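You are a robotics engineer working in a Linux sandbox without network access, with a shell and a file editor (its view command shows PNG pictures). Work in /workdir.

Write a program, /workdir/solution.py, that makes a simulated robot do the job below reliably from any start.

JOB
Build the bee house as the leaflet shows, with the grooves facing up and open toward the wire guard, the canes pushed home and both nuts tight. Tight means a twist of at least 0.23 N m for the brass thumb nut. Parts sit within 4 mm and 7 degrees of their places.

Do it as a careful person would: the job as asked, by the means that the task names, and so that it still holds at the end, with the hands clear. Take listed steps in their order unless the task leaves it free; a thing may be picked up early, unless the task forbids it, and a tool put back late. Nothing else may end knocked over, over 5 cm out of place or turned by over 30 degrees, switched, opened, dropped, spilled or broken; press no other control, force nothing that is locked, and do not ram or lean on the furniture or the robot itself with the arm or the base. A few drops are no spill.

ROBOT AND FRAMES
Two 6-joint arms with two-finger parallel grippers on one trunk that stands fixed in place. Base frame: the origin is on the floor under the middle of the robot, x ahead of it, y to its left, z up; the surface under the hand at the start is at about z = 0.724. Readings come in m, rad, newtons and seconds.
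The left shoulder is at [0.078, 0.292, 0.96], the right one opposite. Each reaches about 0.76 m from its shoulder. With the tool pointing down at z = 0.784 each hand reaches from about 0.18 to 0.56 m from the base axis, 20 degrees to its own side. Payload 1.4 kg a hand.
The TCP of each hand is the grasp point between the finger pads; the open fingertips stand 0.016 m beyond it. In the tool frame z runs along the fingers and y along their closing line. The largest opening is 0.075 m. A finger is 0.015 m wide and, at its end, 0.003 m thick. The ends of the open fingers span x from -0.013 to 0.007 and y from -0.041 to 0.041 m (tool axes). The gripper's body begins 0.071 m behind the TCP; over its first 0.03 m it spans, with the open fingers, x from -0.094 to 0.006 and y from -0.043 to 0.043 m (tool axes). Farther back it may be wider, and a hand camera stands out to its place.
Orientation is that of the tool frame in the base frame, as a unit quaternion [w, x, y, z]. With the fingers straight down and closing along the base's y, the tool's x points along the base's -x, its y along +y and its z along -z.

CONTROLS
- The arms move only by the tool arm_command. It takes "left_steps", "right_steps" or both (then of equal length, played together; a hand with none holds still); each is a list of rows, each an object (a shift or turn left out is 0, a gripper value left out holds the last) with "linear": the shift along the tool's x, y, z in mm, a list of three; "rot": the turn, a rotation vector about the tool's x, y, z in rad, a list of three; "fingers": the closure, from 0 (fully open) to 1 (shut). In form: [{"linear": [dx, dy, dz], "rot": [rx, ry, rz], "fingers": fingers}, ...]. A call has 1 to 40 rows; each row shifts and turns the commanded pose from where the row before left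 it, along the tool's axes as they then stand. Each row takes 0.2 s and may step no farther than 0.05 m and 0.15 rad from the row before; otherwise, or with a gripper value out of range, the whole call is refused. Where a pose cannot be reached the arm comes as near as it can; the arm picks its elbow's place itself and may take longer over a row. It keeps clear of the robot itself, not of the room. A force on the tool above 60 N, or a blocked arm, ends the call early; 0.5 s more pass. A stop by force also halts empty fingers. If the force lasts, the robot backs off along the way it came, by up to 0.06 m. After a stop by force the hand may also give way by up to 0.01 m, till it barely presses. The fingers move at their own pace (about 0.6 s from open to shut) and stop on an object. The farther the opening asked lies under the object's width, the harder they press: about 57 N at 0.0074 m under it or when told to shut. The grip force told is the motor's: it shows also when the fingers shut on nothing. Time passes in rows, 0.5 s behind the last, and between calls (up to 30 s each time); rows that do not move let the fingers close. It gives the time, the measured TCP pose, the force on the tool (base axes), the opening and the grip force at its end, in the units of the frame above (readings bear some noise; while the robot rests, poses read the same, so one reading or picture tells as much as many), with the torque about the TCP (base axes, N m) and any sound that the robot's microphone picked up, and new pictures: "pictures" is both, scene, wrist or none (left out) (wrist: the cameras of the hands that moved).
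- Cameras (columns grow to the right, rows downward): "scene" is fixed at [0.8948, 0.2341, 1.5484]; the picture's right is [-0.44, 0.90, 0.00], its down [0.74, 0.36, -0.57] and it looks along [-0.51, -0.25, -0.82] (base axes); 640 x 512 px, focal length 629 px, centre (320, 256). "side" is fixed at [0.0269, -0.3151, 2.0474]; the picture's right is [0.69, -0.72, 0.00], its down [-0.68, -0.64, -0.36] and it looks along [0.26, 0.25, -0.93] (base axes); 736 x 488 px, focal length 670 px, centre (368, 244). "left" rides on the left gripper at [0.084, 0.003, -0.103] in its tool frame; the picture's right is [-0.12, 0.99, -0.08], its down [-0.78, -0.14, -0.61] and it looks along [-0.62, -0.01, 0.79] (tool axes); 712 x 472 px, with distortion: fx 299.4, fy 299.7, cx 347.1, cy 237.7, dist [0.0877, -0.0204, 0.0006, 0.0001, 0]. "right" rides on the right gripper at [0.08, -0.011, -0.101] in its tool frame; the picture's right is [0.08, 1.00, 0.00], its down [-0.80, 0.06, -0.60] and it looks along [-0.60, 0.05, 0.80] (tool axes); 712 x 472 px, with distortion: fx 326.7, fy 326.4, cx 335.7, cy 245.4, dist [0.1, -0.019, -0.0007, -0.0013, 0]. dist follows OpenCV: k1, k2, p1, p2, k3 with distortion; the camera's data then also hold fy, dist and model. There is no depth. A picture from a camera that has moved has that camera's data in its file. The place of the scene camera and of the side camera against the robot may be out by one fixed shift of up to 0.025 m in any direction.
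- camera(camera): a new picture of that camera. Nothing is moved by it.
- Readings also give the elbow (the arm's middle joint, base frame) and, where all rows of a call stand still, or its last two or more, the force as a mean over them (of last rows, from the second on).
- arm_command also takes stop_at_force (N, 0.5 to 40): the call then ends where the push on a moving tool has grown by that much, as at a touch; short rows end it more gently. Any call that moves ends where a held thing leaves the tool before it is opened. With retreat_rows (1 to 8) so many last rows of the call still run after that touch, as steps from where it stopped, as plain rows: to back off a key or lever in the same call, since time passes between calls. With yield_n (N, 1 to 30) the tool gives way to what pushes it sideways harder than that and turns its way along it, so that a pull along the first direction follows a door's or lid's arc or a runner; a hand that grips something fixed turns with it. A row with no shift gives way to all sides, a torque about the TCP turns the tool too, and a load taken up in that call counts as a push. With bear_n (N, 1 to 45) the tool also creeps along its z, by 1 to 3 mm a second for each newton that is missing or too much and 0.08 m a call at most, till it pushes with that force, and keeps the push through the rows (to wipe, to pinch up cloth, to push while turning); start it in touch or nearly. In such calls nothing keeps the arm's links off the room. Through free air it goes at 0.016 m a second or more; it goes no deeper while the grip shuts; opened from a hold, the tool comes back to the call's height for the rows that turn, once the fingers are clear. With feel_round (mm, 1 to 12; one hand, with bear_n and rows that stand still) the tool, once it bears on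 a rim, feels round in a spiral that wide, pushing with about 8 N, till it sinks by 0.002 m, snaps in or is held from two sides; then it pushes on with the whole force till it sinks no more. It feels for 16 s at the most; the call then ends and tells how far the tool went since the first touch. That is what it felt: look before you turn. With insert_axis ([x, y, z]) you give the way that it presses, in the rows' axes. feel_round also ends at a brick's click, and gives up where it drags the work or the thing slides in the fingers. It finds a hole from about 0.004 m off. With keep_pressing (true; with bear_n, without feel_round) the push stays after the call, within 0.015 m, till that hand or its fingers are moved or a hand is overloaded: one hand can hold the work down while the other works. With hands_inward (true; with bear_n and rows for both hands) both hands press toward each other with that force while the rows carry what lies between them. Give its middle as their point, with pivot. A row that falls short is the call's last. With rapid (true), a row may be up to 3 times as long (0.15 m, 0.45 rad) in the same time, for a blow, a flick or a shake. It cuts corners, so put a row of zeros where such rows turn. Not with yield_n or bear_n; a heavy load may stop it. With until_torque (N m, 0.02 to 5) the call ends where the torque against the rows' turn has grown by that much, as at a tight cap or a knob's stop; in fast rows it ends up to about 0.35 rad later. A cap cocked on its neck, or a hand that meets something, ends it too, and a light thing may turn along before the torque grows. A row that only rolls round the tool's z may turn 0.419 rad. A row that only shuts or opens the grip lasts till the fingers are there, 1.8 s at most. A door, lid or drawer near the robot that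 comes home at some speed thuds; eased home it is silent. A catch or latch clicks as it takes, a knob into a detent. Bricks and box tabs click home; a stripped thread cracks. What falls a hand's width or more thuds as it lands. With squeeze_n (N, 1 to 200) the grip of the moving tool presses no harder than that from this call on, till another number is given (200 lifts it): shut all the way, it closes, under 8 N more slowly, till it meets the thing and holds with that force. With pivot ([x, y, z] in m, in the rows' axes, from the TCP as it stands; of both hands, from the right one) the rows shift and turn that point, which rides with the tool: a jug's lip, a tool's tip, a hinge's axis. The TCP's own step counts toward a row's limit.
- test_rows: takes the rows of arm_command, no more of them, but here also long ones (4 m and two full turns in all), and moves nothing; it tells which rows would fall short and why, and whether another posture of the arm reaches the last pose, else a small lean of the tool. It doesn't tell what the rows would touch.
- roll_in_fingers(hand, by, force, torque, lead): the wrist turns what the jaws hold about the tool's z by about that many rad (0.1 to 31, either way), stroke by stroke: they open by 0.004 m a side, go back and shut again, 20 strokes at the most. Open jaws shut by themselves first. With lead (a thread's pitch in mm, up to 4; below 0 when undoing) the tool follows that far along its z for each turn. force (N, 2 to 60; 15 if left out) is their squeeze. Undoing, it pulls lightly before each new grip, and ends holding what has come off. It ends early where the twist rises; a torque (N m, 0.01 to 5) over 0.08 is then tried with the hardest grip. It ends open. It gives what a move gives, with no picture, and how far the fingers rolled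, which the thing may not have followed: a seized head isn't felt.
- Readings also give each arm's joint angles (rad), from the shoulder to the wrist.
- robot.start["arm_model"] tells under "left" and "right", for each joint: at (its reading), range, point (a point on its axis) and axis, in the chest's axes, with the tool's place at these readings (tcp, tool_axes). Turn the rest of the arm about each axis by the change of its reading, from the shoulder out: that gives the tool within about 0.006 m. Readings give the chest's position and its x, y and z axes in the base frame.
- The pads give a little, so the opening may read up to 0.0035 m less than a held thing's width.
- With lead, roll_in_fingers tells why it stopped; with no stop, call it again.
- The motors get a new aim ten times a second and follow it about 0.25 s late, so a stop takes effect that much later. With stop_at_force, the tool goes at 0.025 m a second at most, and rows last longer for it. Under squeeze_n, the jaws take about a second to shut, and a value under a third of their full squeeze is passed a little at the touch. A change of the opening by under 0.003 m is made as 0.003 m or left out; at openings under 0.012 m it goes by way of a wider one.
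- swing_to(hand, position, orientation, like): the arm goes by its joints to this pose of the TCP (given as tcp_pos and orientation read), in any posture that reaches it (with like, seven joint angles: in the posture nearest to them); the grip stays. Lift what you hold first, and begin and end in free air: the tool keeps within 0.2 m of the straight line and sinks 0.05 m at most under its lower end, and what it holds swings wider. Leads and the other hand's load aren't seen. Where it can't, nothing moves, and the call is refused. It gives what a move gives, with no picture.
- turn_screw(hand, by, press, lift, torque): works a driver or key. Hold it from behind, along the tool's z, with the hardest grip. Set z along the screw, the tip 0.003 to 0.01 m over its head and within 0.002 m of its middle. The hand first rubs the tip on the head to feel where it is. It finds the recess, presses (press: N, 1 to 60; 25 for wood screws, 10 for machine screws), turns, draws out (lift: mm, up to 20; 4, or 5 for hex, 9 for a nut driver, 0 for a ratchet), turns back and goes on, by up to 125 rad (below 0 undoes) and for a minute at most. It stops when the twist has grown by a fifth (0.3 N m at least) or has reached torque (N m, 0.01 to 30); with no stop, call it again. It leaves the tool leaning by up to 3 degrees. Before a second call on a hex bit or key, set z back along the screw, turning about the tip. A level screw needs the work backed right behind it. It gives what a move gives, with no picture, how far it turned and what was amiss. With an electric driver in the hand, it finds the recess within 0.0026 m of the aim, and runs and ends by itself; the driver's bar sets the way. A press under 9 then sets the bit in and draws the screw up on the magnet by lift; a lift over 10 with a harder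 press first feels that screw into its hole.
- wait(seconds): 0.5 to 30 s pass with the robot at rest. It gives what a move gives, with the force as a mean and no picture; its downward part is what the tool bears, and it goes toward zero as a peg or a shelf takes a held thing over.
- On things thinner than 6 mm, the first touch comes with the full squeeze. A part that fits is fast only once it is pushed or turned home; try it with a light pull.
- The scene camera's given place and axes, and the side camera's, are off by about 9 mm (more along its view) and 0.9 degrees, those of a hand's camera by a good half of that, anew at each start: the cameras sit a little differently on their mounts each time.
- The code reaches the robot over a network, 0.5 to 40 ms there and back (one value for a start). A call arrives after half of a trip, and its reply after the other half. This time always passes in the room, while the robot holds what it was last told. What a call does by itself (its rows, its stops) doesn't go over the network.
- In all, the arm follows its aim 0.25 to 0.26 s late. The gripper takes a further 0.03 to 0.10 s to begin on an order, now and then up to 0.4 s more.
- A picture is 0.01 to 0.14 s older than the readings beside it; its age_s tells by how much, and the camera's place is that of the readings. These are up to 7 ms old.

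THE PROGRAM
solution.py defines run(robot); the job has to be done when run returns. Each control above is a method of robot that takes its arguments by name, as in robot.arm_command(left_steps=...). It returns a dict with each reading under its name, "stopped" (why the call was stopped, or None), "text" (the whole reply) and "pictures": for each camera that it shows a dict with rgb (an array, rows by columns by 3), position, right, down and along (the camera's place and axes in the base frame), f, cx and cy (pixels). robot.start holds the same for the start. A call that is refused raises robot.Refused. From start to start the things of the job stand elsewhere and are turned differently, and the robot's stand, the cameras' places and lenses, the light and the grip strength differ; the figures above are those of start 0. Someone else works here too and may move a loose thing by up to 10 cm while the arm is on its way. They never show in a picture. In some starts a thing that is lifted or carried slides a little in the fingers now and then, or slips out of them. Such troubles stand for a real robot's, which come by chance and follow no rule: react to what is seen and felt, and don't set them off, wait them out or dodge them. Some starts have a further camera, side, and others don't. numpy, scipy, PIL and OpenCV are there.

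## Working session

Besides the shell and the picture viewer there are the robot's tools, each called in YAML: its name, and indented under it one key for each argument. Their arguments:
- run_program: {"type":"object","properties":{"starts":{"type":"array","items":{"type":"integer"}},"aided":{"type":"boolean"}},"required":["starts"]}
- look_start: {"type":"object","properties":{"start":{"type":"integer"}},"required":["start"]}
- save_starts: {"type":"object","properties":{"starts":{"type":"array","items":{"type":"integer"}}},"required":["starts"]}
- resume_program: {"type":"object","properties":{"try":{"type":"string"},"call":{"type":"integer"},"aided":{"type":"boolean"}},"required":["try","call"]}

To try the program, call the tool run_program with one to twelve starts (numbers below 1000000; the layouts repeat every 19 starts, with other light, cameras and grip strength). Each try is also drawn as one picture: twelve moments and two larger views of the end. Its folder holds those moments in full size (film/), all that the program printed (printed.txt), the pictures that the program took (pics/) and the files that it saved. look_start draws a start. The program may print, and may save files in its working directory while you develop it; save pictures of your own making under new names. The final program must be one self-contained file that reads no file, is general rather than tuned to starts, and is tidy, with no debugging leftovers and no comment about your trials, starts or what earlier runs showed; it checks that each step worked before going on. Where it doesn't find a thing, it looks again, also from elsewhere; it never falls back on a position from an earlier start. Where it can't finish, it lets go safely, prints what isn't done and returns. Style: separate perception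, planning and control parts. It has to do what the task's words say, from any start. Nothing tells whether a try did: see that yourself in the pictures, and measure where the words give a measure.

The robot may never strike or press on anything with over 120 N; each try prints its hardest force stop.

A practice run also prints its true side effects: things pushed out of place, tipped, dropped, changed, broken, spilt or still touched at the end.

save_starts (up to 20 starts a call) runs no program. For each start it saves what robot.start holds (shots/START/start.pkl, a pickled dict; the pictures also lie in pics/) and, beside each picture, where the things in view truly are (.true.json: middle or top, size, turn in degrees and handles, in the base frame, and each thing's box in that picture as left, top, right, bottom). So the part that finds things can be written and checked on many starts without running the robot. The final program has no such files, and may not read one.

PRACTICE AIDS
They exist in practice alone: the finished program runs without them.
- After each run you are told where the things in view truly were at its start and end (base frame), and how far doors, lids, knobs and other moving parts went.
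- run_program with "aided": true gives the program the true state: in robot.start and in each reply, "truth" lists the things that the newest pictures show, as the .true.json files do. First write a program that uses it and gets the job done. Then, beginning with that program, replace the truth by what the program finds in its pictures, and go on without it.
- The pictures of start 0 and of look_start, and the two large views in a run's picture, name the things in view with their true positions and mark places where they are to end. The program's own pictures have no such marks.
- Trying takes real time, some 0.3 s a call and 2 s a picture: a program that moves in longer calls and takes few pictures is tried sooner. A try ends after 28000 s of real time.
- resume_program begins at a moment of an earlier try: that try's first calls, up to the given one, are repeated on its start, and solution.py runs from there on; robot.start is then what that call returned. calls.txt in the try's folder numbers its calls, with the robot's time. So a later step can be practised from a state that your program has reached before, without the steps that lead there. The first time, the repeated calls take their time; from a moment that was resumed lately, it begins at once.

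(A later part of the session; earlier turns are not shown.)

```bash
cd /workdir && cat src/30_perception*; cat dev/rec.py 2>/dev/null || cat rec.py
```

```text
# =============================================================================
# Perception: pictures, edge fitting and searching
# =============================================================================

def camera_pose(picture):
    axes = np.column_stack([picture["right"], picture["down"], picture["along"]])
    return rigid(Rotation.from_matrix(axes).as_matrix(), 1000 * np.asarray(picture["position"]))


def sample(image, pixels):
    pixels = pixels.astype(np.float32)
    flat = pixels.reshape(len(pixels), -1, 2)
    return cv2.remap(image, flat, None, cv2.INTER_LINEAR).reshape(pixels.shape[:-1] + image.shape[2:])


def blocked(planes, eye, points, margin):
    """Which points lie behind one of the solids with these face planes, grown by the margin."""
    if not len(points):
        return np.zeros(0, bool)
    hull = np.r_[[eye], corners(points.min(0), points.max(0))]
    planes = planes[(planes[..., :3] @ hull.T + planes[..., 3:] < margin).any(2).all(1)]
    start = (planes[..., :3] @ eye + planes[..., 3] - margin)[..., None]
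    end = planes[..., :3] @ points.T + planes[..., 3:] - margin
    with np.errstate(divide="ignore", invalid="ignore"):
        crossing = start / (start - end)
    enter = np.where(start > 0, np.where(end < 0, crossing, 2.0), 0.0).max(1)
    leave = np.where((start <= 0) & (end > 0), crossing, 1.0).min(1)
    return (enter < leave).any(0)


def edge_field(colours):
    """Edge direction (as a doubled angle) and brightness slope, both levelling off at strong edges, and hue."""
    scale = 1 / (cv2.blur(colours[..., 0], (3, 3)) + 40)[..., None]
    dx, dy = (cv2.Sobel(colours, -1, *order, scale=0.125) * scale for order in ((0, 1), (1, 0)))
    xx, xy, yy = (np.einsum("ijk,ijk->ij", a, b) for a, b in ((dx, dx), (dx, dy), (dy, dy)))
    energy = xx + yy + 0.045 ** 2
    return np.dstack([(xx - yy) / energy, 2 * xy / energy, dx[..., 0] / energy ** 0.5, dy[..., 0] / energy ** 0.5,
                      colours[..., 1:] * scale])


class View(Placed):
    """A picture of a wrist camera, with the pose of the camera and the gripper in front of it."""

    def __init__(self, picture, arm, joints, width, other_arm=NO_SOLIDS):
        super().__init__(arm.tool(joints) @ arm.mount())
        self.rgb, self.arm, self.joints = np.asarray(picture["rgb"], np.uint8), arm, joints
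        self.gripper, self.other_arm = face_planes(gripper_solids(width)), face_planes(other_arm)
        self.chest = face_planes(CHEST_SOLID[None])
        self.focal = picture["f"]
        self.matrix = np.array([[self.focal, 0, picture["cx"]], [0, picture.get("fy", self.focal), picture["cy"]],
                                [0, 0, 1.0]])
        self.distortion = np.array(picture.get("dist", np.zeros(5)), float)
        self.bracket = inverse(arm.nominal_tool(joints)) @ camera_pose(picture)

    @property
    def eye(self):
        return self.pose[:3, 3]

    @property
    def robot(self):
        """The face planes of those parts of the robot that may be in the picture."""
        return np.concatenate([self.gripper @ self.arm.mount() @ inverse(self.pose), self.other_arm, self.chest])

    def project(self, points):
        """Pixels of points; those that the camera cannot see land outside the picture."""
        local = transform(inverse(self.pose), points)
        depth = np.maximum(local[..., 2], 1.0)
        x, y = local[..., 0] / depth, local[..., 1] / depth
        k1, k2, p1, p2, k3 = self.distortion
        square = x * x + y * y
        bounded = np.minimum(square, 2.5)
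        radial = 1 + bounded * (k1 + bounded * (k2 + bounded * k3))
        bent = np.stack([x * radial + 2 * p1 * x * y + p2 * (square + 2 * x * x),
                         y * radial + 2 * p2 * x * y + p1 * (square + 2 * y * y)], -1)
        pixels = bent * np.diag(self.matrix)[:2] + self.matrix[:2, 2]
        return np.where(((local[..., 2] > 20) & (square < 2.5))[..., None], pixels, -100.0)

    def inside(self, pixels, border=3):
        return ((pixels > border) & (pixels < np.array(self.rgb.shape[1::-1]) - 1 - border)).all(-1)

    def shows(self, points, hiders):
        hidden = blocked(np.concatenate([self.robot, hiders]), self.eye, points, 0.7)
        return self.inside(self.project(points)) & ~hidden

    def rays(self, pixels):
        """Directions of pixels in the camera's frame, with a depth of one."""
        flat = cv2.undistortPointsIter(np.reshape(pixels, (-1, 1, 2)).astype(float), self.matrix, self.distortion,
                                       None, None, (cv2.TERM_CRITERIA_COUNT, 12, 0))
        return np.column_stack([flat[:, 0], np.ones(len(flat))])

    @cached_property
    def colours(self):
        """Brightness and two colour differences, lightly smoothed."""
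        mix = np.float32([[0.3, 0.5, 0.2], [0.9, -0.9, 0], [0.45, 0.45, -0.9]])
        return cv2.GaussianBlur(self.rgb.astype(np.float32) @ mix.T, (0, 0), 0.6)

    @cached_property
    def field(self):
        return cv2.GaussianBlur(edge_field(self.colours)[..., :4], (0, 0), 1.2)

    @cached_property
    def clear(self):
        """Mask of the pixels that the gripper leaves free."""
        mask = np.ones(self.rgb.shape[:2], np.uint8)
        rows, columns = np.mgrid[:mask.shape[0]:4, :mask.shape[1]:4]
        far = transform(self.pose, 1000 * self.rays(np.stack([columns, rows], -1)))
        free = ~blocked(self.robot, self.eye, far, 2.0)
        return cv2.resize(free.reshape(rows.shape).astype(np.uint8), mask.shape[::-1], interpolation=cv2.INTER_NEAREST)


def visible_edges(part, view, hiders):
    """The edge samples of a part that a view shows."""
    edges = part.edges
    sight = unit(view.eye - edges["point"])
    edges["point"] += edges["radius"][:, None] * unit(np.cross(edges["tangent"], sight))
    facing = np.maximum(dot(edges["face"], sight), dot(edges["other"], sight))
    shown = (facing > np.where(edges["dark"].any(1), 0.17, 0.02)) | (edges["radius"] != 0)
    shown &= (np.abs(dot(edges["tangent"], sight)) < 0.985) & view.inside(view.project(edges["point"]))
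    edges = edges[shown]
    for planes, margin in ((part.planes, -0.2), (view.robot, 0.7), (hiders, 0.7)):
        edges = edges[~blocked(planes, view.eye, edges["point"], margin)]
    return edges


def match_edges(edges, view, reach):
    """For each edge sample the picture's best edge within reach (px): its pixel, offset, trust and share."""
    pixels = view.project(edges["point"])
    along = (view.project(edges["point"] + 0.1 * edges["tangent"]) - pixels) * 10
    share = edges["weight"] * np.minimum(1.0, norm(along) * edges["length"] / 3)
    along = unit(along)
    across = along[:, ::-1] * [1, -1]
    polarity = np.sign(dot(view.project(edges["point"] + 0.1 * edges["dark"]) - pixels, across))
    offsets = np.arange(-reach - 1.5, reach + 1.6, 0.5)
    grid = pixels[:, None, None] + offsets[:, None, None] * across[:, None, None] \
        + np.array([-1.0, 0, 1])[:, None] * along[:, None, None]
    patch = sample(view.colours, grid)
    profile = patch.mean(2)
    slope = (profile[:, 3:] - profile[:, :-3]) / 1.5
    drift = norm(patch[:, :, 2] - patch[:, :, 0]) / 2
    strength = norm(slope) * (slope[..., 0] * polarity[:, None] <= 0)
    offsets = (offsets[3:] + offsets[:-3])[1:-1] / 2
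    before, peak, after = strength[:, :-2], strength[:, 1:-1], strength[:, 2:]
    contrast = np.maximum(peak - drift[:, 2:-3], 0) / (profile[:, 2:-3, 0] + 40)
    trust = (peak >= before) * (peak > after) * contrast ** 2 / (contrast ** 2 + 0.025 ** 2)
    best = np.arange(len(edges)), np.argmax(trust * contrast ** 0.3 * np.exp(-(offsets / reach) ** 2), 1)
    bend = np.minimum(before[best] - 2 * peak[best] + after[best], -1e-6)
    offset = offsets[best[1]] + np.clip(0.25 * (before[best] - after[best]) / bend, -0.25, 0.25)
    return pixels + offset[:, None] * across, offset, trust[best], share


def seek(item, parts, views, others, spreads):
    """Moves a part or a view to where the parts' edges agree best with the pictures, by a narrowing random search."""
    chance, scale = np.random.default_rng(0), np.r_[spreads[:3], np.radians(spreads[3:])]
    samples = []
    for view in views:
        edges = np.concatenate([visible_edges(part, view, face_planes(solids_of(others, part))) for part in parts])
        share = np.cumsum(edges["weight"] * edges["length"] / norm(edges["point"] - view.eye) ** 2)
        if len(edges) > 5:
            samples.append((view, edges[np.searchsorted(share, (np.arange(160) + 0.5) / 160 * share[-1])]))
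    best = np.zeros((1, 6))
    for count, width in ((900, 1.0), (25, 0.25), (15, 0.1)):
        steps = np.r_[best, (best + width * chance.normal(size=(count, *best.shape)) * (scale > 0)).reshape(-1, 6)]
        moves = item.pose @ twist(steps * scale * (-1 if item in views else 1)) @ inverse(item.pose)
        score = -0.004 * dot(steps, steps)
        for view, edges in samples:
            start = view.project(edges["point"])
            u, v = unit(view.project(edges["point"] + 0.1 * edges["tangent"]) - start).T
            dark = np.sign(dot(view.project(edges["point"] + 0.1 * edges["dark"]) - start, np.c_[-v, u]))
            plain = 1 - 0.6 * np.abs(dark)
            pattern = np.c_[plain * (u * u - v * v), -2 * plain * u * v, -0.8 * dark * u, 0.8 * dark * v]
            score += dot(sample(view.field, view.project(transform(moves, edges["point"]))), pattern).mean(1)
        best = steps[np.argsort(-score)[:16]]
    item.local = item.local @ twist(best[0] * scale)


class Fit:
    """Moves parts, and cameras too, until the parts' edges lie on the edges in the pictures.

    `spreads` tells for each part or view that may move how far off it may be (mm and degrees, in
    its own frame); `others` are the parts that may hide them.
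    """

    def __init__(self, parts, views, others, spreads, reaches=(4, 3, 2, 1, 0.5, 0.5)):
        self.parts, self.views, self.others = parts, views, others
        self.free = list(spreads)
        self.priors = [item.local for item in self.free]
        self.stiffness = np.concatenate([np.r_[s[:3], np.radians(s[3:])] for s in spreads.values()]) ** -2.0
        for reach in reaches:
            self.improve(reach)

    def block(self, item):
        index = self.free.index(item)
        return slice(6 * index, 6 * index + 6)

    def improve(self, reach):
        table = [np.zeros((0, len(self.stiffness) + 3))]
        self.seen = dict.fromkeys(self.parts, 0.0)
        self.found = dict.fromkeys(self.parts, 0.0)
        for part in self.parts:
            hiders = face_planes(solids_of(self.others, part))
            for view in self.views:
                edges = visible_edges(part, view, hiders)
                if not len(edges):
                    continue
                sight = edges["point"] - view.eye
                span = np.clip(np.ceil(2 * reach * view.focal / np.median(norm(sight))) / 2, 1.5, 16)
                pixels, offset, trust, share = match_edges(edges, view, span)
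                normal = unit(np.cross(rotate(view.pose, view.rays(pixels)), edges["tangent"]))
                normal *= (view.focal / dot(sight, view.pose[:3, 2]))[:, None]
                row = np.zeros((len(edges), len(self.stiffness)))
                for item, sign in ((part, 1), (part.parent, 1), (view, -1)):
                    if item in self.free:
                        back = inverse(item.pose)
                        local, lever = rotate(back, normal), transform(back, edges["point"])
                        row[:, self.block(item)] += sign * np.c_[local, np.cross(lever, local)]
                table.append(np.column_stack([row, dot(normal, sight), trust * share, np.full(len(row), span)]))
                self.seen[part] += share.sum()
                self.found[part] += np.sum(share * trust * np.exp(-(offset / 1.2) ** 4))
        table = np.concatenate(table)
        rows, (errors, weights, spans) = table[:, :-3], table[:, -3:].T
        moved = np.concatenate([untwist(inverse(prior) @ item.local) for prior, item in zip(self.priors, self.free)])
        step = np.zeros(len(moved))
        for scale in np.outer([1.0, 0.6, 0.4, 0.35], spans):
            weighted = rows.T * (weights / (1 + ((errors + rows @ step) / scale) ** 2) ** 2 / np.maximum(scale, 0.8) ** 2)
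            self.covariance = np.linalg.inv(weighted @ rows + np.diag(self.stiffness))
            step = -self.covariance @ (weighted @ errors + self.stiffness * moved)
        for item in self.free:
            item.local = item.local @ twist(step[self.block(item)])

    def quality(self, part, unseen=0.0):
        """The share of the visible edges of a part, and of what it carries, that the pictures confirm."""
        family = [other for other in self.parts if part in (other, other.parent)]
        return (sum(map(self.found.get, family)) + 5 * unseen) / (sum(map(self.seen.get, family)) + 5)


class EdgeMap:
    """The edges and colours of some views, drawn onto one level plane; shapes are searched for in it."""

    CELL, RIM = 1.5, 85

    def __init__(self, views, height, low, high):
        self.origin = np.asarray(low, float)
        self.size = np.ceil((np.asarray(high) - low) / self.CELL).astype(int)
        xs, ys = (np.float32(start + self.CELL * np.arange(-self.RIM, count + self.RIM))
                  for start, count in zip(self.origin, self.size))
        plane = np.array([[0, self.CELL, xs[0]], [self.CELL, 0, ys[0]], [0, 0, height], [0, 0, 1]])
        total = np.zeros((len(xs), len(ys), 6), np.float32)
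        weight = np.full(total.shape[:2], 0.1, np.float32)
        for view in views:
            pixels, _ = cv2.initUndistortRectifyMap(view.matrix, view.distortion, np.eye(3),
                                                    np.linalg.inv(inverse(view.pose)[:3] @ plane),
                                                    weight.shape[::-1], cv2.CV_32FC2)
            (x, y, z), (a, b, c) = view.eye.tolist(), view.pose[:3, 2].tolist()
            square = (xs[:, None] - x) ** 2 + (ys - y) ** 2 + float(height - z) ** 2
            depth = a * (xs[:, None] - x) + b * (ys - y) + c * float(height - z)
            usable = (3.5 * depth * np.abs(depth) > square) * sample(view.clear, pixels)
            share = np.clip(float(view.focal * (z - height)) / square, 0, 0.8) ** 2 * cv2.erode(usable, np.ones((5, 5)))
            total += share[..., None] * edge_field(sample(view.colours, pixels))
            weight += share
        field = total / weight[..., None]
        angles = np.radians(np.arange(24, dtype=np.float32) * 15)
        plain = [field[..., 0] * np.cos(2 * a) + field[..., 1] * np.sin(2 * a) for a in angles[:12]]
        signed = [0.4 * plain[i % 12] - 0.8 * (field[..., 2] * np.cos(a) + field[..., 3] * np.sin(a))
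                  for i, a in enumerate(angles)]
        self.layers = [np.round(60 * layer).astype(np.int16) for layer in plain + signed]
        self.hues = field[..., 4:] - cv2.blur(field[..., 4:], (150, 150))

    def search(self, shape):
        """The places (x, y, yaw, score) of a shape whose level lies in this plane, the likeliest first."""
        edges = shape.edges
        edges = edges[(np.abs(edges["point"][:, 2] - shape.level) < 1) & (np.abs(edges["tangent"][:, 2]) < 0.1)]
        share = np.cumsum(edges["weight"] * edges["length"])
        edges = edges[np.searchsorted(share, (np.arange(140) + 0.5) / 140 * share[-1])]
        signed = edges["dark"].any(1)
        across = np.where(signed[:, None], edges["dark"], np.cross(edges["tangent"], Z))
        facing = np.degrees(np.arctan2(across[:, 1], across[:, 0]))
        points = np.concatenate([edges["point"] + edges["radius"][:, None] * across, 0.92 * edges["point"][::3]])
        tint = np.round(60 * np.clip(8 * self.hues @ np.float32(shape.hue), -1, 1)).astype(np.int16)
        yaws = np.arange(0, 360 / shape.symmetry, 170 / norm(points[:, :2]).max()) if shape.symmetry else [0.0]
        best, best_yaw = np.zeros(self.size, np.int16), np.zeros(self.size, np.float32)
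        for yaw in yaws:
            cells = np.round(rotate(pose(yaw=yaw), points)[:, :2] / self.CELL).astype(int) + self.RIM
            sector = np.round((facing + yaw) / 15).astype(int)
            layers = [self.layers[index] for index in np.where(signed, 12 + sector % 24, sector % 12)]
            score = np.zeros(self.size, np.int16)
            for (i, j), layer in itertools.zip_longest(cells, layers, fillvalue=tint):
                score += layer[i:i + self.size[0], j:j + self.size[1]]
            best_yaw[score > best] = yaw
            np.maximum(best, score, out=best)
        peaks = np.argwhere((best == ndimage.maximum_filter(best, 9)) & (best > 1700))
        peaks = peaks[np.argsort(-best[tuple(peaks.T)])]
        return [(*(self.origin + self.CELL * peak), best_yaw[tuple(peak)], best[tuple(peak)] / 8400) for peak in peaks]

import pickle as _pk, time as _tm, os as _os, traceback as _tb
np.set_printoptions(precision=2,suppress=True,linewidth=200)
_LOG=[]
def _fmt(a):
    if isinstance(a,np.ndarray): return '['+' '.join(f'{v:.1f}' if abs(v)>=1 else f'{v:.2f}' for v in a.ravel())+']'
    if isinstance(a,(float,np.floating)): return f'{a:.2f}'
    return str(a)
def trace(*a):
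    with open('trace.txt','a') as f: f.write(f'{max(len(_LOG)-1,0)} '+' '.join(map(_fmt,a))+'\n')
def trace_look(b,hands,focus,fit):
    held=[h.held for h in hands if h.held]
    trace('    look',*[x for h in hands for x in (h.side[0],(h.pose-h.arm.tool(h.joints))[:3,3])],*[f"{'*' if p in focus or p in held else ''}{p.shape.name[:2]+p.shape.name[-2:]}:{fit.quality(p):.2f}/{fit.seen[p]:.0f}" for p in fit.parts[:5]])
    for h in hands:
        v=h.view;im=cv2.resize(v.rgb[...,::-1],None,fx=2,fy=2,interpolation=cv2.INTER_CUBIC)
        for p in fit.parts:
            e=visible_edges(p,v,face_planes(solids_of(b.room.parts,p)))
            if not len(e): continue
            px,off,tr,sh=match_edges(e,v,1.5)
            for u,o,t in zip(v.project(e['point'])*2+.5,off,tr): cv2.circle(im,tuple(int(round(a*8)) for a in u),9,(255,0,0) if abs(o)<1 and t>.4 else (0,0,255),-1,cv2.LINE_AA,3)
        cv2.imwrite(f'o{len(_LOG)-1:04d}_{h.side[0]}.jpg',im[::-1,::-1],[cv2.IMWRITE_JPEG_QUALITY,85])
class Rec:
    def __init__(s,robot):
        s._r=robot;s.start=robot.start;s.Refused=robot.Refused;s.log=_LOG;s.log.append(('start',{},s.strip(robot.start)));s.spent=0
    def strip(s,r):
        if not isinstance(r,dict): return r
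        r=dict(r);P={}
        for k,v in (r.get('pictures') or {}).items():
            P[k]={a:b for a,b in v.items() if a!='rgb'};P[k]['file']=f'k{len(s.log):04d}_{k}.jpg'
            cv2.imwrite(P[k]['file'],np.asarray(v['rgb'],np.uint8)[...,::-1],[cv2.IMWRITE_JPEG_QUALITY,96,cv2.IMWRITE_JPEG_SAMPLING_FACTOR,cv2.IMWRITE_JPEG_SAMPLING_FACTOR_444])
        r['pictures']=P
        return r
    def __getattr__(s,name):
        f=getattr(s._r,name)
        def call(**kw):
            t=_tm.time();r=f(**kw);s.spent+=_tm.time()-t;s.log.append((name,kw,s.strip(r)));return r
        return call
    def dump(s): _pk.dump(s.log,open('rec.pkl','wb'))
class _P(_pk.Pickler):
    def persistent_id(s,o):
        if isinstance(o,Shape): return ('shape',o.name)
        if isinstance(o,Rec): return ('robot','')
        if isinstance(o,type) and globals().get(o.__name__) is o and o.__module__==Shape.__module__: return ('class',o.__name__)
        if isinstance(o,np.ndarray) and o.size>100000: return ('zeros',o.shape)
def save(b,name=None):
    with open(f'state{len(_LOG)-1}.pkl','wb') as f: _P(f).dump(b)
def load(path,robot):
    shapes={v.name:v for v in list(globals().values()) if isinstance(v,Shape)}
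    class U(_pk.Unpickler):
        def persistent_load(s,k): return shapes[k[1]] if k[0]=='shape' else robot if k[0]=='robot' else np.broadcast_to(np.uint8(0),k[1]) if k[0]=='zeros' else globals()[k[1]]
    return U(open(path,'rb')).load()
def run(robot):
    robot=Rec(robot);t0=_tm.time()
    try: main(robot)
    except Exception: trace(_tb.format_exc(-2));print('CRASH')
    finally: robot.dump();print('real',round(_tm.time()-t0),'in calls',round(robot.spent),'calls',len(_LOG))
```

```bash
cd /workdir && ./tr 044_start4 | grep -v '   fly' | awk 'length>0' | tail -150 | cut -c1-220
```

```text
95    fed 1 7.53 [1.9 -1.0 0.00] [-0.20 -0.40 3.9]
98    fed 2 7.50 [1.9 -1.2 0.00] [0.20 0.00 4.9]
101    fed 3 7.38 [2.7 -0.10 0.00] [-0.30 0.70 4.9]
104     look r [1.2 1.2 0.41] l [3.2 -0.01 1.1] *daay:0.54/433 *flor:0.81/627 daay:0.72/435 paay:0.87/323 roof:0.87/525
104    before [2.2 -0.31 -1.9 0.45 0.09 -0.68]
106    fed 4 6.87 [1.5 -1.1 0.00] [1.0 -0.30 4.9]
109    fed 5 6.69 [3.9 -0.64 0.00] [0.00 -0.40 4.1]
112    fed 6 7.00 [2.5 0.49 0.00] [-1.0 -1.0 2.6]
115     look r [1.2 1.4 0.44] l [3.5 0.42 1.1] *daay:0.64/433 *flor:0.82/630 daay:0.72/436 paay:0.87/322 roof:0.86/524
115    before [4.1 1.9 -1.2 -0.03 0.03 0.04]
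117    fed 7 7.47 [1.5 -1.9 0.00] [2.5 1.9 3.1]
120    fed 8 7.36 [3.7 -0.69 0.00] [0.30 -0.70 3.2]
123    fed 9 -0.15 [1.4 -0.47 0.00] [-0.50 -1.5 -0.20]
125    fed 0 0.59 [1.1 -0.48 0.00] [1.3 0.60 -0.70]
126    release -0.50 0.58 [0.01 -0.58 0.00] [-1.2 0.70 0.70]
129     look r [1.8 -0.24 0.17] l [3.6 0.32 1.3] *flor:0.82/599 *daay:0.72/473 paay:0.88/320 roof:0.87/523 shll:0.84/151
129    placed 0.72 [0.62 0.48 0.65 -0.24 -0.52 -0.38]
129 PLAN cane block right 0.42 [399.5 20.5 168.8] [3.1 180.0 20.0]
131     look r [0.59 -1.5 0.50] *cack:0.92/140 cack:0.89/164 roof:0.70/195 flor:0.88/208 paay:0.85/120
132    at grip [3.4 -2.2 0.02]
133    width 44.10
135     look r [0.37 1.7 0.08] *cack:0.86/122 *flor:0.89/335 daay:0.86/234 roof:0.89/330 wird:0.72/189
135    hover [1.9 -0.98 -0.18 0.34 0.23 0.03] grasp [7.0 0.68 21.2 -180.0 19.8 0.08]
137    fed 0 6.32 [2.1 2.5 0.00] [0.80 0.30 6.7]
139     look r [0.78 -0.02 0.42] *cack:0.90/122 *flor:0.88/326 daay:0.83/250 wird:0.72/189 roof:0.87/272
139    before [1.4 2.2 -0.49 -0.14 -0.14 0.08]
141    fed 1 6.94 [3.0 0.13 0.00] [-1.6 -1.2 4.3]
144    fed 2 6.99 [2.1 -0.78 0.00] [-1.2 0.00 3.0]
147    fed 3 6.71 [2.3 -0.25 0.00] [-0.30 -0.30 1.5]
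150     look r [0.14 2.0 0.54] l [2.8 1.1 0.89] *cack:0.55/220 *flor:0.84/627 daay:0.76/511 wird:0.74/287 roof:0.86/314
150    before [4.7 1.3 -2.0 0.16 -0.07 -0.06]
152    fed 4 -0.38 [1.1 0.34 0.00] [-0.30 0.90 -0.80]
154    fed 0 -0.32 [1.3 -1.1 0.00] [0.30 0.70 0.10]
155    release -0.50 0.10 [0.23 0.40 0.00] [0.50 0.10 0.90]
158     look r [0.83 0.54 0.37] l [2.8 1.2 0.94] *flor:0.84/636 *cack:0.89/232 daay:0.75/553 wird:0.77/326 roof:0.86/314
158    placed 0.89 [0.57 0.49 -0.06 -0.15 -0.06 -0.47]
158 PLAN cane block right 1.00 [399.1 115.7 168.0] [4.5 180.0 30.0]
160     look r [1.1 -0.91 0.20] *cack:0.91/137 flor:0.83/240 roof:0.82/176 nuut:0.82/59 daay:0.80/55
161    at grip [3.5 -2.7 0.08]
162    width 44.10
164     look r [1.3 0.14 0.23] *cack:0.81/112 *flor:0.85/208 daay:0.80/249 roof:0.86/325 cack:0.91/135
164    hover [-0.75 -1.2 1.5 -0.33 -0.22 0.03] grasp [8.2 0.74 19.7 -179.7 29.9 0.06]
166    fed 0 4.69 [-0.77 0.74 0.00] [1.1 1.1 1.3]
168     look r [1.5 -0.10 0.27] *cack:0.81/111 *flor:0.86/218 daay:0.82/199 roof:0.86/328 cack:0.86/133
168    before [-0.09 2.6 -3.5 -0.06 0.24 0.06]
170    fed 1 -0.51 [0.47 0.17 0.00] [1.2 0.20 -0.70]
172    fed 0 1.19 [0.04 0.12 0.00] [0.40 -0.70 -0.80]
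173    release -0.50 0.08 [-0.10 -0.42 0.00] [1.1 -0.70 0.40]
175     look r [1.1 0.01 -0.02] *flor:0.86/196 *cack:0.86/124 roof:0.86/327 cack:0.87/134 shll:0.82/86
175    placed 0.86 [0.53 0.45 -0.00 -0.16 -0.07 -0.13]
175 floor path 6.68 [527.4 -153.7 158.8 512.3 -176.3 159.4 512.3 -176.3 159.4 417.8 -81.5 3.4] -4.06
175 stroke right [37.6 -34.5 76.7 180.0 10.0 0.00] 29
176     look r [0.01 1.4 0.44] *flor:0.89/313 roof:0.89/385 cack:0.83/123 cack:0.86/74 shll:0.84/96
177    at grip [1.5 -3.7 2.9]
178    width 44.40
180    dragged [0.70 0.10 1.9] [478.5 -147.5 724.3 104.9 -0.62 -0.20]
182     look r [1.7 5.3 -0.21] *flor:0.88/353 cack:0.90/121 roof:0.64/151 cack:0.81/72 wird:0.36/64
182    floor [479.6 -146.3 723.7 107.0 0.08 0.10]
182 floor path 4.79 [479.6 -146.3 107.0 439.6 -150.0 95.0 439.6 -150.0 95.0 416.4 -65.4 -0.43] -5.93
182 stroke right [-37.6 34.5 76.7 -0.00 10.0 0.00] 36
184     look r [2.5 4.6 0.13] *flor:0.91/301 cack:0.90/130 cack:0.92/87 roof:0.85/213 shll:0.07/23
185    at grip [1.9 2.5 1.1]
186    width 44.40
188    dragged [-0.90 -2.8 1.2] [413.3 -70.1 724.6 1.3 -0.31 -1.2]
190     look r [3.7 5.0 -0.48] *flor:0.89/341 cack:0.91/119 cack:0.83/95 roof:0.80/126 wack:0.31/89
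190    floor [414.1 -68.7 723.5 1.3 -0.06 -0.02]
190 PLAN cane left 0.94 [602.3 206.4 167.0] [45.1 180.0 20.0]
191     look l [-0.23 0.58 0.12] *cane:0.79/80 roof:0.56/334 cane:0.74/68 cane:0.79/51 cane:0.74/44
192    at grip [0.32 -0.16 0.33]
193    width 11.10
196     look l [2.8 7.5 -0.89] *cane:0.72/43 *flor:0.81/181 wird:0.56/126 wack:0.57/91 shll:0.23/99
196    hover [7.2 8.5 -3.0 -1.1 0.69 0.15] grasp [-48.2 -0.50 12.8 0.55 18.9 0.13]
198     look l [0.47 6.1 -0.54] *cane:0.69/37 *flor:0.87/239 wird:0.57/132 shll:0.27/103 wack:0.52/88
198    fed 0 1.04 [0.00 0.36 0.41] [-1.0 -0.30 0.70]
199    release 19.00 31.59 [0.00 1.4 3.5] [-5.4 1.7 1.2]
201     look l [-7.8 5.2 -0.28] *flor:0.84/340 *cane:0.39/34 cack:0.86/97 cack:0.88/84 wird:0.62/141
201    placed 0.39 [-19.8 -0.09 -0.36 -0.30 0.85 0.05]
203     look r [-7.9 2.9 -0.03] *flor:0.74/186 cack:0.63/147 cack:0.85/69 roof:0.83/212 cane:0.35/34
204     look r [-1.9 -2.7 -8.7] *flor:0.09/156 cack:0.07/142 roof:0.12/271 cack:0.20/95 cane:0.28/71
205     look r [0.76 6.7 1.0] *flor:0.35/177 cack:0.36/151 roof:0.12/236 cack:0.36/62 cane:0.43/70
206     look r [-1.8 -1.5 4.5] roof:0.18/249 wack:0.77/54 nuut:0.78/46 cane:0.49/28 cane:0.66/31
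206 detect floor 1 [0.47]
206 SETBACK the floor has been moved
206 PLAN cane left 1.20 [615.5 171.5 166.9] [45.1 180.0 20.0]
207     look l [-1.4 -0.03 -0.40] *cane:0.85/81 roof:0.16/349 cane:0.80/83 cane:0.70/57 nuut:0.71/22
208    at grip [0.43 -0.62 -0.34]
209    width 10.80
212     look l [1.7 -3.7 0.90] *cane:0.66/41 *flor:0.34/222 roof:0.21/281 wird:0.37/103 wack:0.67/98
213     look l [1.3 -2.9 0.33] *cane:0.66/41 *flor:0.34/223 roof:0.21/280 wird:0.36/103 wack:0.67/98
214     look r [-0.42 -4.0 2.3] roof:0.06/314 shll:0.62/92 wack:0.60/78 wird:0.48/48 lend:0.83/41
214 detect floor 1 [0.62]
214 SETBACK the floor has been moved
215     look l [0.76 -1.9 1.7] *cane:0.67/41 *flor:0.80/197 roof:0.31/181 wird:0.37/97 wack:0.69/96
215    hover [2.9 -0.85 -0.84 0.22 0.16 -0.01] grasp [-51.0 -0.10 14.9 0.43 18.8 -0.32]
217     look l [-1.3 -3.4 1.3] *cane:0.52/39 *flor:0.83/228 wird:0.43/111 roof:0.30/178 cack:0.64/71
217    fed 0 2.24 [0.00 -0.84 0.56] [-0.40 1.1 0.10]
218    release 16.00 52.44 [0.00 0.43 1.9] [-4.6 3.5 1.5]
220     look l [0.97 -2.8 1.4] *flor:0.82/323 *cane:0.39/31 roof:0.24/221 cack:0.84/98 wird:0.49/119
220    placed 0.39 [-16.4 -0.03 0.01 -0.58 -1.5 0.10]
222     look r [-0.30 -4.9 2.6] *flor:0.72/258 cack:0.41/127 cack:0.88/101 cane:0.15/31 roof:0.15/88
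223     look r [-2.4 -1.7 -2.2] *flor:0.21/243 cack:0.15/113 cack:0.24/63 roof:0.07/99 cane:0.10/21
224     look r [-3.8 -3.3 2.6] *flor:0.78/251 cack:0.62/138 cack:0.88/80 roof:0.20/72 cane:0.19/22
224    pushed [-34.4 -5.1 5.1] [-6.2 -0.10 9.4]
225     look r [-0.89 -4.9 2.7] *flor:0.84/262 *cane:0.71/32 cack:0.66/136 cack:0.86/115 daay:0.70/30
225    placed 0.71 [-44.3 0.15 -0.03 0.33 0.51 -0.10]
226     look r [-2.5 -4.7 2.5] *flor:0.85/308 cack:0.91/134 cack:0.88/120 cane:0.52/48 daay:0.52/12
227     look r [-3.8 -2.7 2.1] *flor:0.89/255 cack:0.88/109 cack:0.89/60 roof:0.10/108 daay:0.40/17
227    pushed [-0.27 -0.98 -3.8] [-2.6 -0.50 0.50]
228     look r [-2.3 -4.6 2.2] *flor:0.88/256 *cane:0.49/22 cack:0.91/128 cack:0.88/90 daay:0.49/24
228    placed 0.49 [1.1 0.97 0.33 -0.31 1.4 0.22]
228 PLAN cane left 1.15 [627.6 229.7 166.8] [45.1 180.0 20.0]
229     look l [-1.3 -0.34 -0.37] *cane:0.80/74 roof:0.14/320 cane:0.74/77
230    at grip [25.9 -2.0 -11.5]
231    width 0.00
233 SETBACK the grasp of the cane failed
233 PLAN cane left 1.60 [628.0 229.3 166.5] [45.1 180.0 20.0]
234     look l [-1.5 -1.2 0.24] *cane:0.85/74 roof:0.14/321 cane:0.74/77
235    at grip [23.0 -1.6 -11.7]
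236    width 0.00
238 SETBACK the grasp of the cane failed
238 PLAN cane left 1.30 [627.7 229.3 166.5] [45.1 180.0 20.0]
239     look l [-1.9 0.10 -0.55] *cane:0.82/74 roof:0.18/319 cane:0.74/77
240    at grip [22.7 -2.1 -11.1]
241    width 0.00
243 SETBACK the grasp of the cane failed
243 PLAN cane left 1.36 [609.0 136.6 165.9] [45.1 180.0 20.0]
244     look l [0.10 0.72 -1.3] *cane:0.80/73 roof:0.16/260 flor:0.48/81 cane:0.73/82 nuut:0.82/46
245    at grip [25.6 -1.6 -10.3]
246    width 0.00
248 SETBACK the grasp of the cane failed
248 PLAN cane left 3.62 [627.4 230.1 167.1] [45.1 180.0 20.0]
249     look l [-1.3 -0.67 -0.53] *cane:0.84/74 roof:0.19/308 cane:0.74/77
250    at grip [23.3 0.31 -11.2]
251    width 0.00
253 SETBACK the grasp of the cane failed
253 PLAN cane left 1.74 [610.1 137.1 165.8] [45.1 180.0 20.0]
254     look l [-0.33 0.42 -1.5] *cane:0.80/74 roof:0.15/251 cane:0.76/82 flor:0.48/81 nuut:0.81/47
255    at grip [25.8 -1.9 -12.8]
256    width 0.00
258 SETBACK the grasp of the cane failed
258 PLAN cane left 2.88 [610.0 137.6 166.0] [45.1 180.0 20.0]
259     look l [-0.11 -0.15 -1.2] *cane:0.82/74 roof:0.16/262 cane:0.74/82 flor:0.50/77 nuut:0.81/46
260    at grip [23.6 -0.24 -11.2]
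261    width 0.00
263 SETBACK the grasp of the cane failed
263 PLAN cane left 2.33 [627.5 230.7 166.9] [45.1 180.0 20.0]
264     look l [-1.3 -0.91 -0.61] *cane:0.80/73 roof:0.19/311 cane:0.73/77
265    at grip [24.5 1.1 -11.0]
266    width 0.00
268 SETBACK the grasp of the cane failed
```

```bash
cd /workdir && cat tmp/c.py; ./py tmp/c.py 044_start4 193 230 | cut -c1-230; ls runs/044_start4 | grep -v '^[ko]0' | head -30
```

```text
import sys,glob,os,tools,numpy as np
d=os.path.basename(sorted(glob.glob(f'/workdir/runs/{sys.argv[1]}*'))[-1]);L=tools.rec(d,False)
for i in range(int(sys.argv[2]),int(sys.argv[3])+1):
    n,kw,r=L[i];s=[k[:-6] for k in kw if k.endswith('_steps')]
    if not s: print(i,n);continue
    s=s[0];print(i,s[0],len(kw[s+'_steps']),r['clock'],(np.array(r[s+'_tcp_pos'])*1000).round(1).tolist(),r[s+'_force'],r[s+'_wrist_torque'],r[s+'_width'],r[s+'_joint angles'] if len(sys.argv)>4 else '',[l[:90] for l in r['text'].split('\n') if not l.startswith(('left_','left joints','right joints','right_','chest','clock'))])
193 l 1 454.0 [544.2, 218.5, 742.5] [0.8, 0.4, 2.2] [0.0, -0.05, -0.03] 0.0111  []
194 l 5 455.5 [544.8, 218.9, 776.4] [-0.1, 0.4, -0.1] [-0.03, 0.01, 0.01] 0.0111  []
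195 r 15 459.3 [215.0, -336.7, 987.9] [-0.3, 0.3, 0.2] [-0.06, 0.0, -0.03] 0.0534  []
196 l 17 463.4 [244.2, -11.0, 818.8] [-0.9, 1.1, 0.0] [-0.02, 0.0, -0.01] 0.0111  []
197 l 4 465.0 [250.8, -21.5, 824.0] [-0.1, 0.0, 0.1] [0.02, -0.01, 0.03] 0.0111  []
198 l 39 473.4 [267.4, -18.8, 821.7] [-1.0, -0.3, 0.7] [0.03, -0.01, -0.02] 0.0111  []
199 l 8 475.8 [316.0, -16.9, 826.9] [-5.4, 1.7, 1.2] [-0.03, -0.31, 0.0] 0.0111  []
200 l 1 476.8 [326.6, -17.4, 827.0] [-1.5, 1.5, 0.8] [0.04, 0.06, -0.02] 0.0189  []
201 l 6 478.5 [317.0, -16.2, 884.6] [1.6, 1.0, -0.8] [-0.04, 0.02, -0.01] 0.0189  []
202 l 17 484.3 [216.7, 341.0, 990.2] [0.5, -0.9, 0.3] [0.01, 0.0, 0.01] 0.0189  []
203 r 21 489.2 [302.1, -33.0, 821.2] [-1.1, -0.7, 3.2] [0.0, 0.0, -0.01] 0.0  []
204 r 12 492.4 [341.6, -30.9, 821.0] [-4.6, -0.3, 5.8] [0.02, 0.06, -0.03] 0.0  []
205 camera
206 r 18 499.3 [379.2, -94.3, 879.6] [0.2, 0.4, 0.4] [-0.02, -0.02, 0.04] 0.075  []
207 l 18 505.4 [557.9, 185.4, 784.6] [-1.8, 1.1, -0.2] [0.0, -0.01, -0.02] 0.0261  []
208 l 6 507.3 [554.6, 181.4, 744.9] [0.2, -0.1, 1.0] [0.01, -0.02, -0.01] 0.0261  []
209 l 1 508.5 [554.3, 182.0, 744.1] [-1.1, 1.4, 0.1] [-0.05, 0.0, 0.07] 0.0108  []
210 l 5 510.0 [554.6, 183.1, 778.2] [0.8, -0.6, -0.6] [0.03, -0.03, 0.02] 0.0108  []
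211 r 14 513.8 [215.6, -337.4, 988.0] [0.2, -0.1, -0.2] [-0.02, -0.01, 0.01] 0.075  []
212 l 19 518.3 [273.6, -91.2, 824.5] [0.3, 0.7, 0.3] [0.01, 0.03, 0.0] 0.0108  []
213 camera
214 r 15 523.5 [431.4, -190.4, 883.4] [-0.7, -0.3, 0.2] [0.01, 0.0, 0.01] 0.075  []
215 l 3 526.0 [269.5, -96.6, 823.1] [-0.5, 1.3, 0.5] [0.03, 0.02, -0.01] 0.0108  []
216 l 4 527.6 [279.9, -96.3, 825.4] [-0.6, 1.5, -0.6] [0.0, -0.04, -0.01] 0.0108  []
217 l 39 536.0 [295.3, -100.8, 824.2] [-0.4, 1.1, 0.1] [-0.01, 0.01, -0.02] 0.0108  []
218 l 9 537.9 [324.8, -105.6, 828.0] [-4.6, 3.5, 1.5] [0.0, -0.17, -0.04] 0.0108  ['left hand out of reach, approached as far as the arm can: row 5 (row 5: the arm would meet']
219 l 1 538.9 [329.1, -106.9, 827.4] [-1.4, 0.8, 1.2] [0.0, 0.0, 0.0] 0.0186  []
220 l 6 540.6 [296.8, -100.8, 885.9] [0.4, 0.4, -0.1] [0.0, -0.01, -0.03] 0.0186  []
221 l 20 547.0 [187.4, 347.1, 988.8] [1.1, 0.3, 0.2] [0.03, 0.0, 0.0] 0.0186  []
222 r 32 554.0 [330.4, -133.3, 821.1] [0.1, 1.5, 3.9] [0.05, 0.0, 0.03] 0.0  []
223 r 10 556.9 [353.2, -141.5, 820.9] [-6.2, -0.1, 9.4] [0.05, 0.08, -0.01] 0.0  []
224 camera
225 r 8 559.5 [338.1, -134.3, 818.5] [1.5, -0.3, 2.0] [-0.01, -0.06, -0.03] 0.0  []
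226 r 5 561.4 [321.0, -140.3, 815.5] [0.0, 0.2, 0.8] [-0.01, 0.03, -0.02] 0.0  []
227 r 15 565.2 [386.4, -138.3, 811.0] [-2.6, -0.5, 0.5] [0.02, -0.05, 0.01] 0.0  []
228 r 5 567.0 [362.1, -137.0, 813.0] [1.5, 0.2, -0.6] [-0.01, 0.01, 0.01] 0.0  []
229 l 19 572.0 [541.5, 246.4, 788.0] [-1.5, 0.4, 0.8] [0.01, 0.07, -0.03] 0.0258  []
230 l 8 574.3 [542.7, 247.1, 744.9] [-1.6, -0.4, -0.3] [0.02, 0.04, 0.0] 0.0258  []
calls.txt
film
film.png
pics
printed.txt
rec.pkl
solution.py
state129.pkl
state158.pkl
state175.pkl
state190.pkl
state20.pkl
state206.pkl
state214.pkl
state228.pkl
state233.pkl
state238.pkl
state243.pkl
state248.pkl
state253.pkl
state258.pkl
state263.pkl
state32.pkl
state48.pkl
state64.pkl
state76.pkl
state8.pkl
trace.txt
```

```bash
cd /workdir && ./ov 044_start4 0.5 o0196_l o0201_l o0203_r o0204_r o0217_l o0220_l
```

```text
(no output)
```

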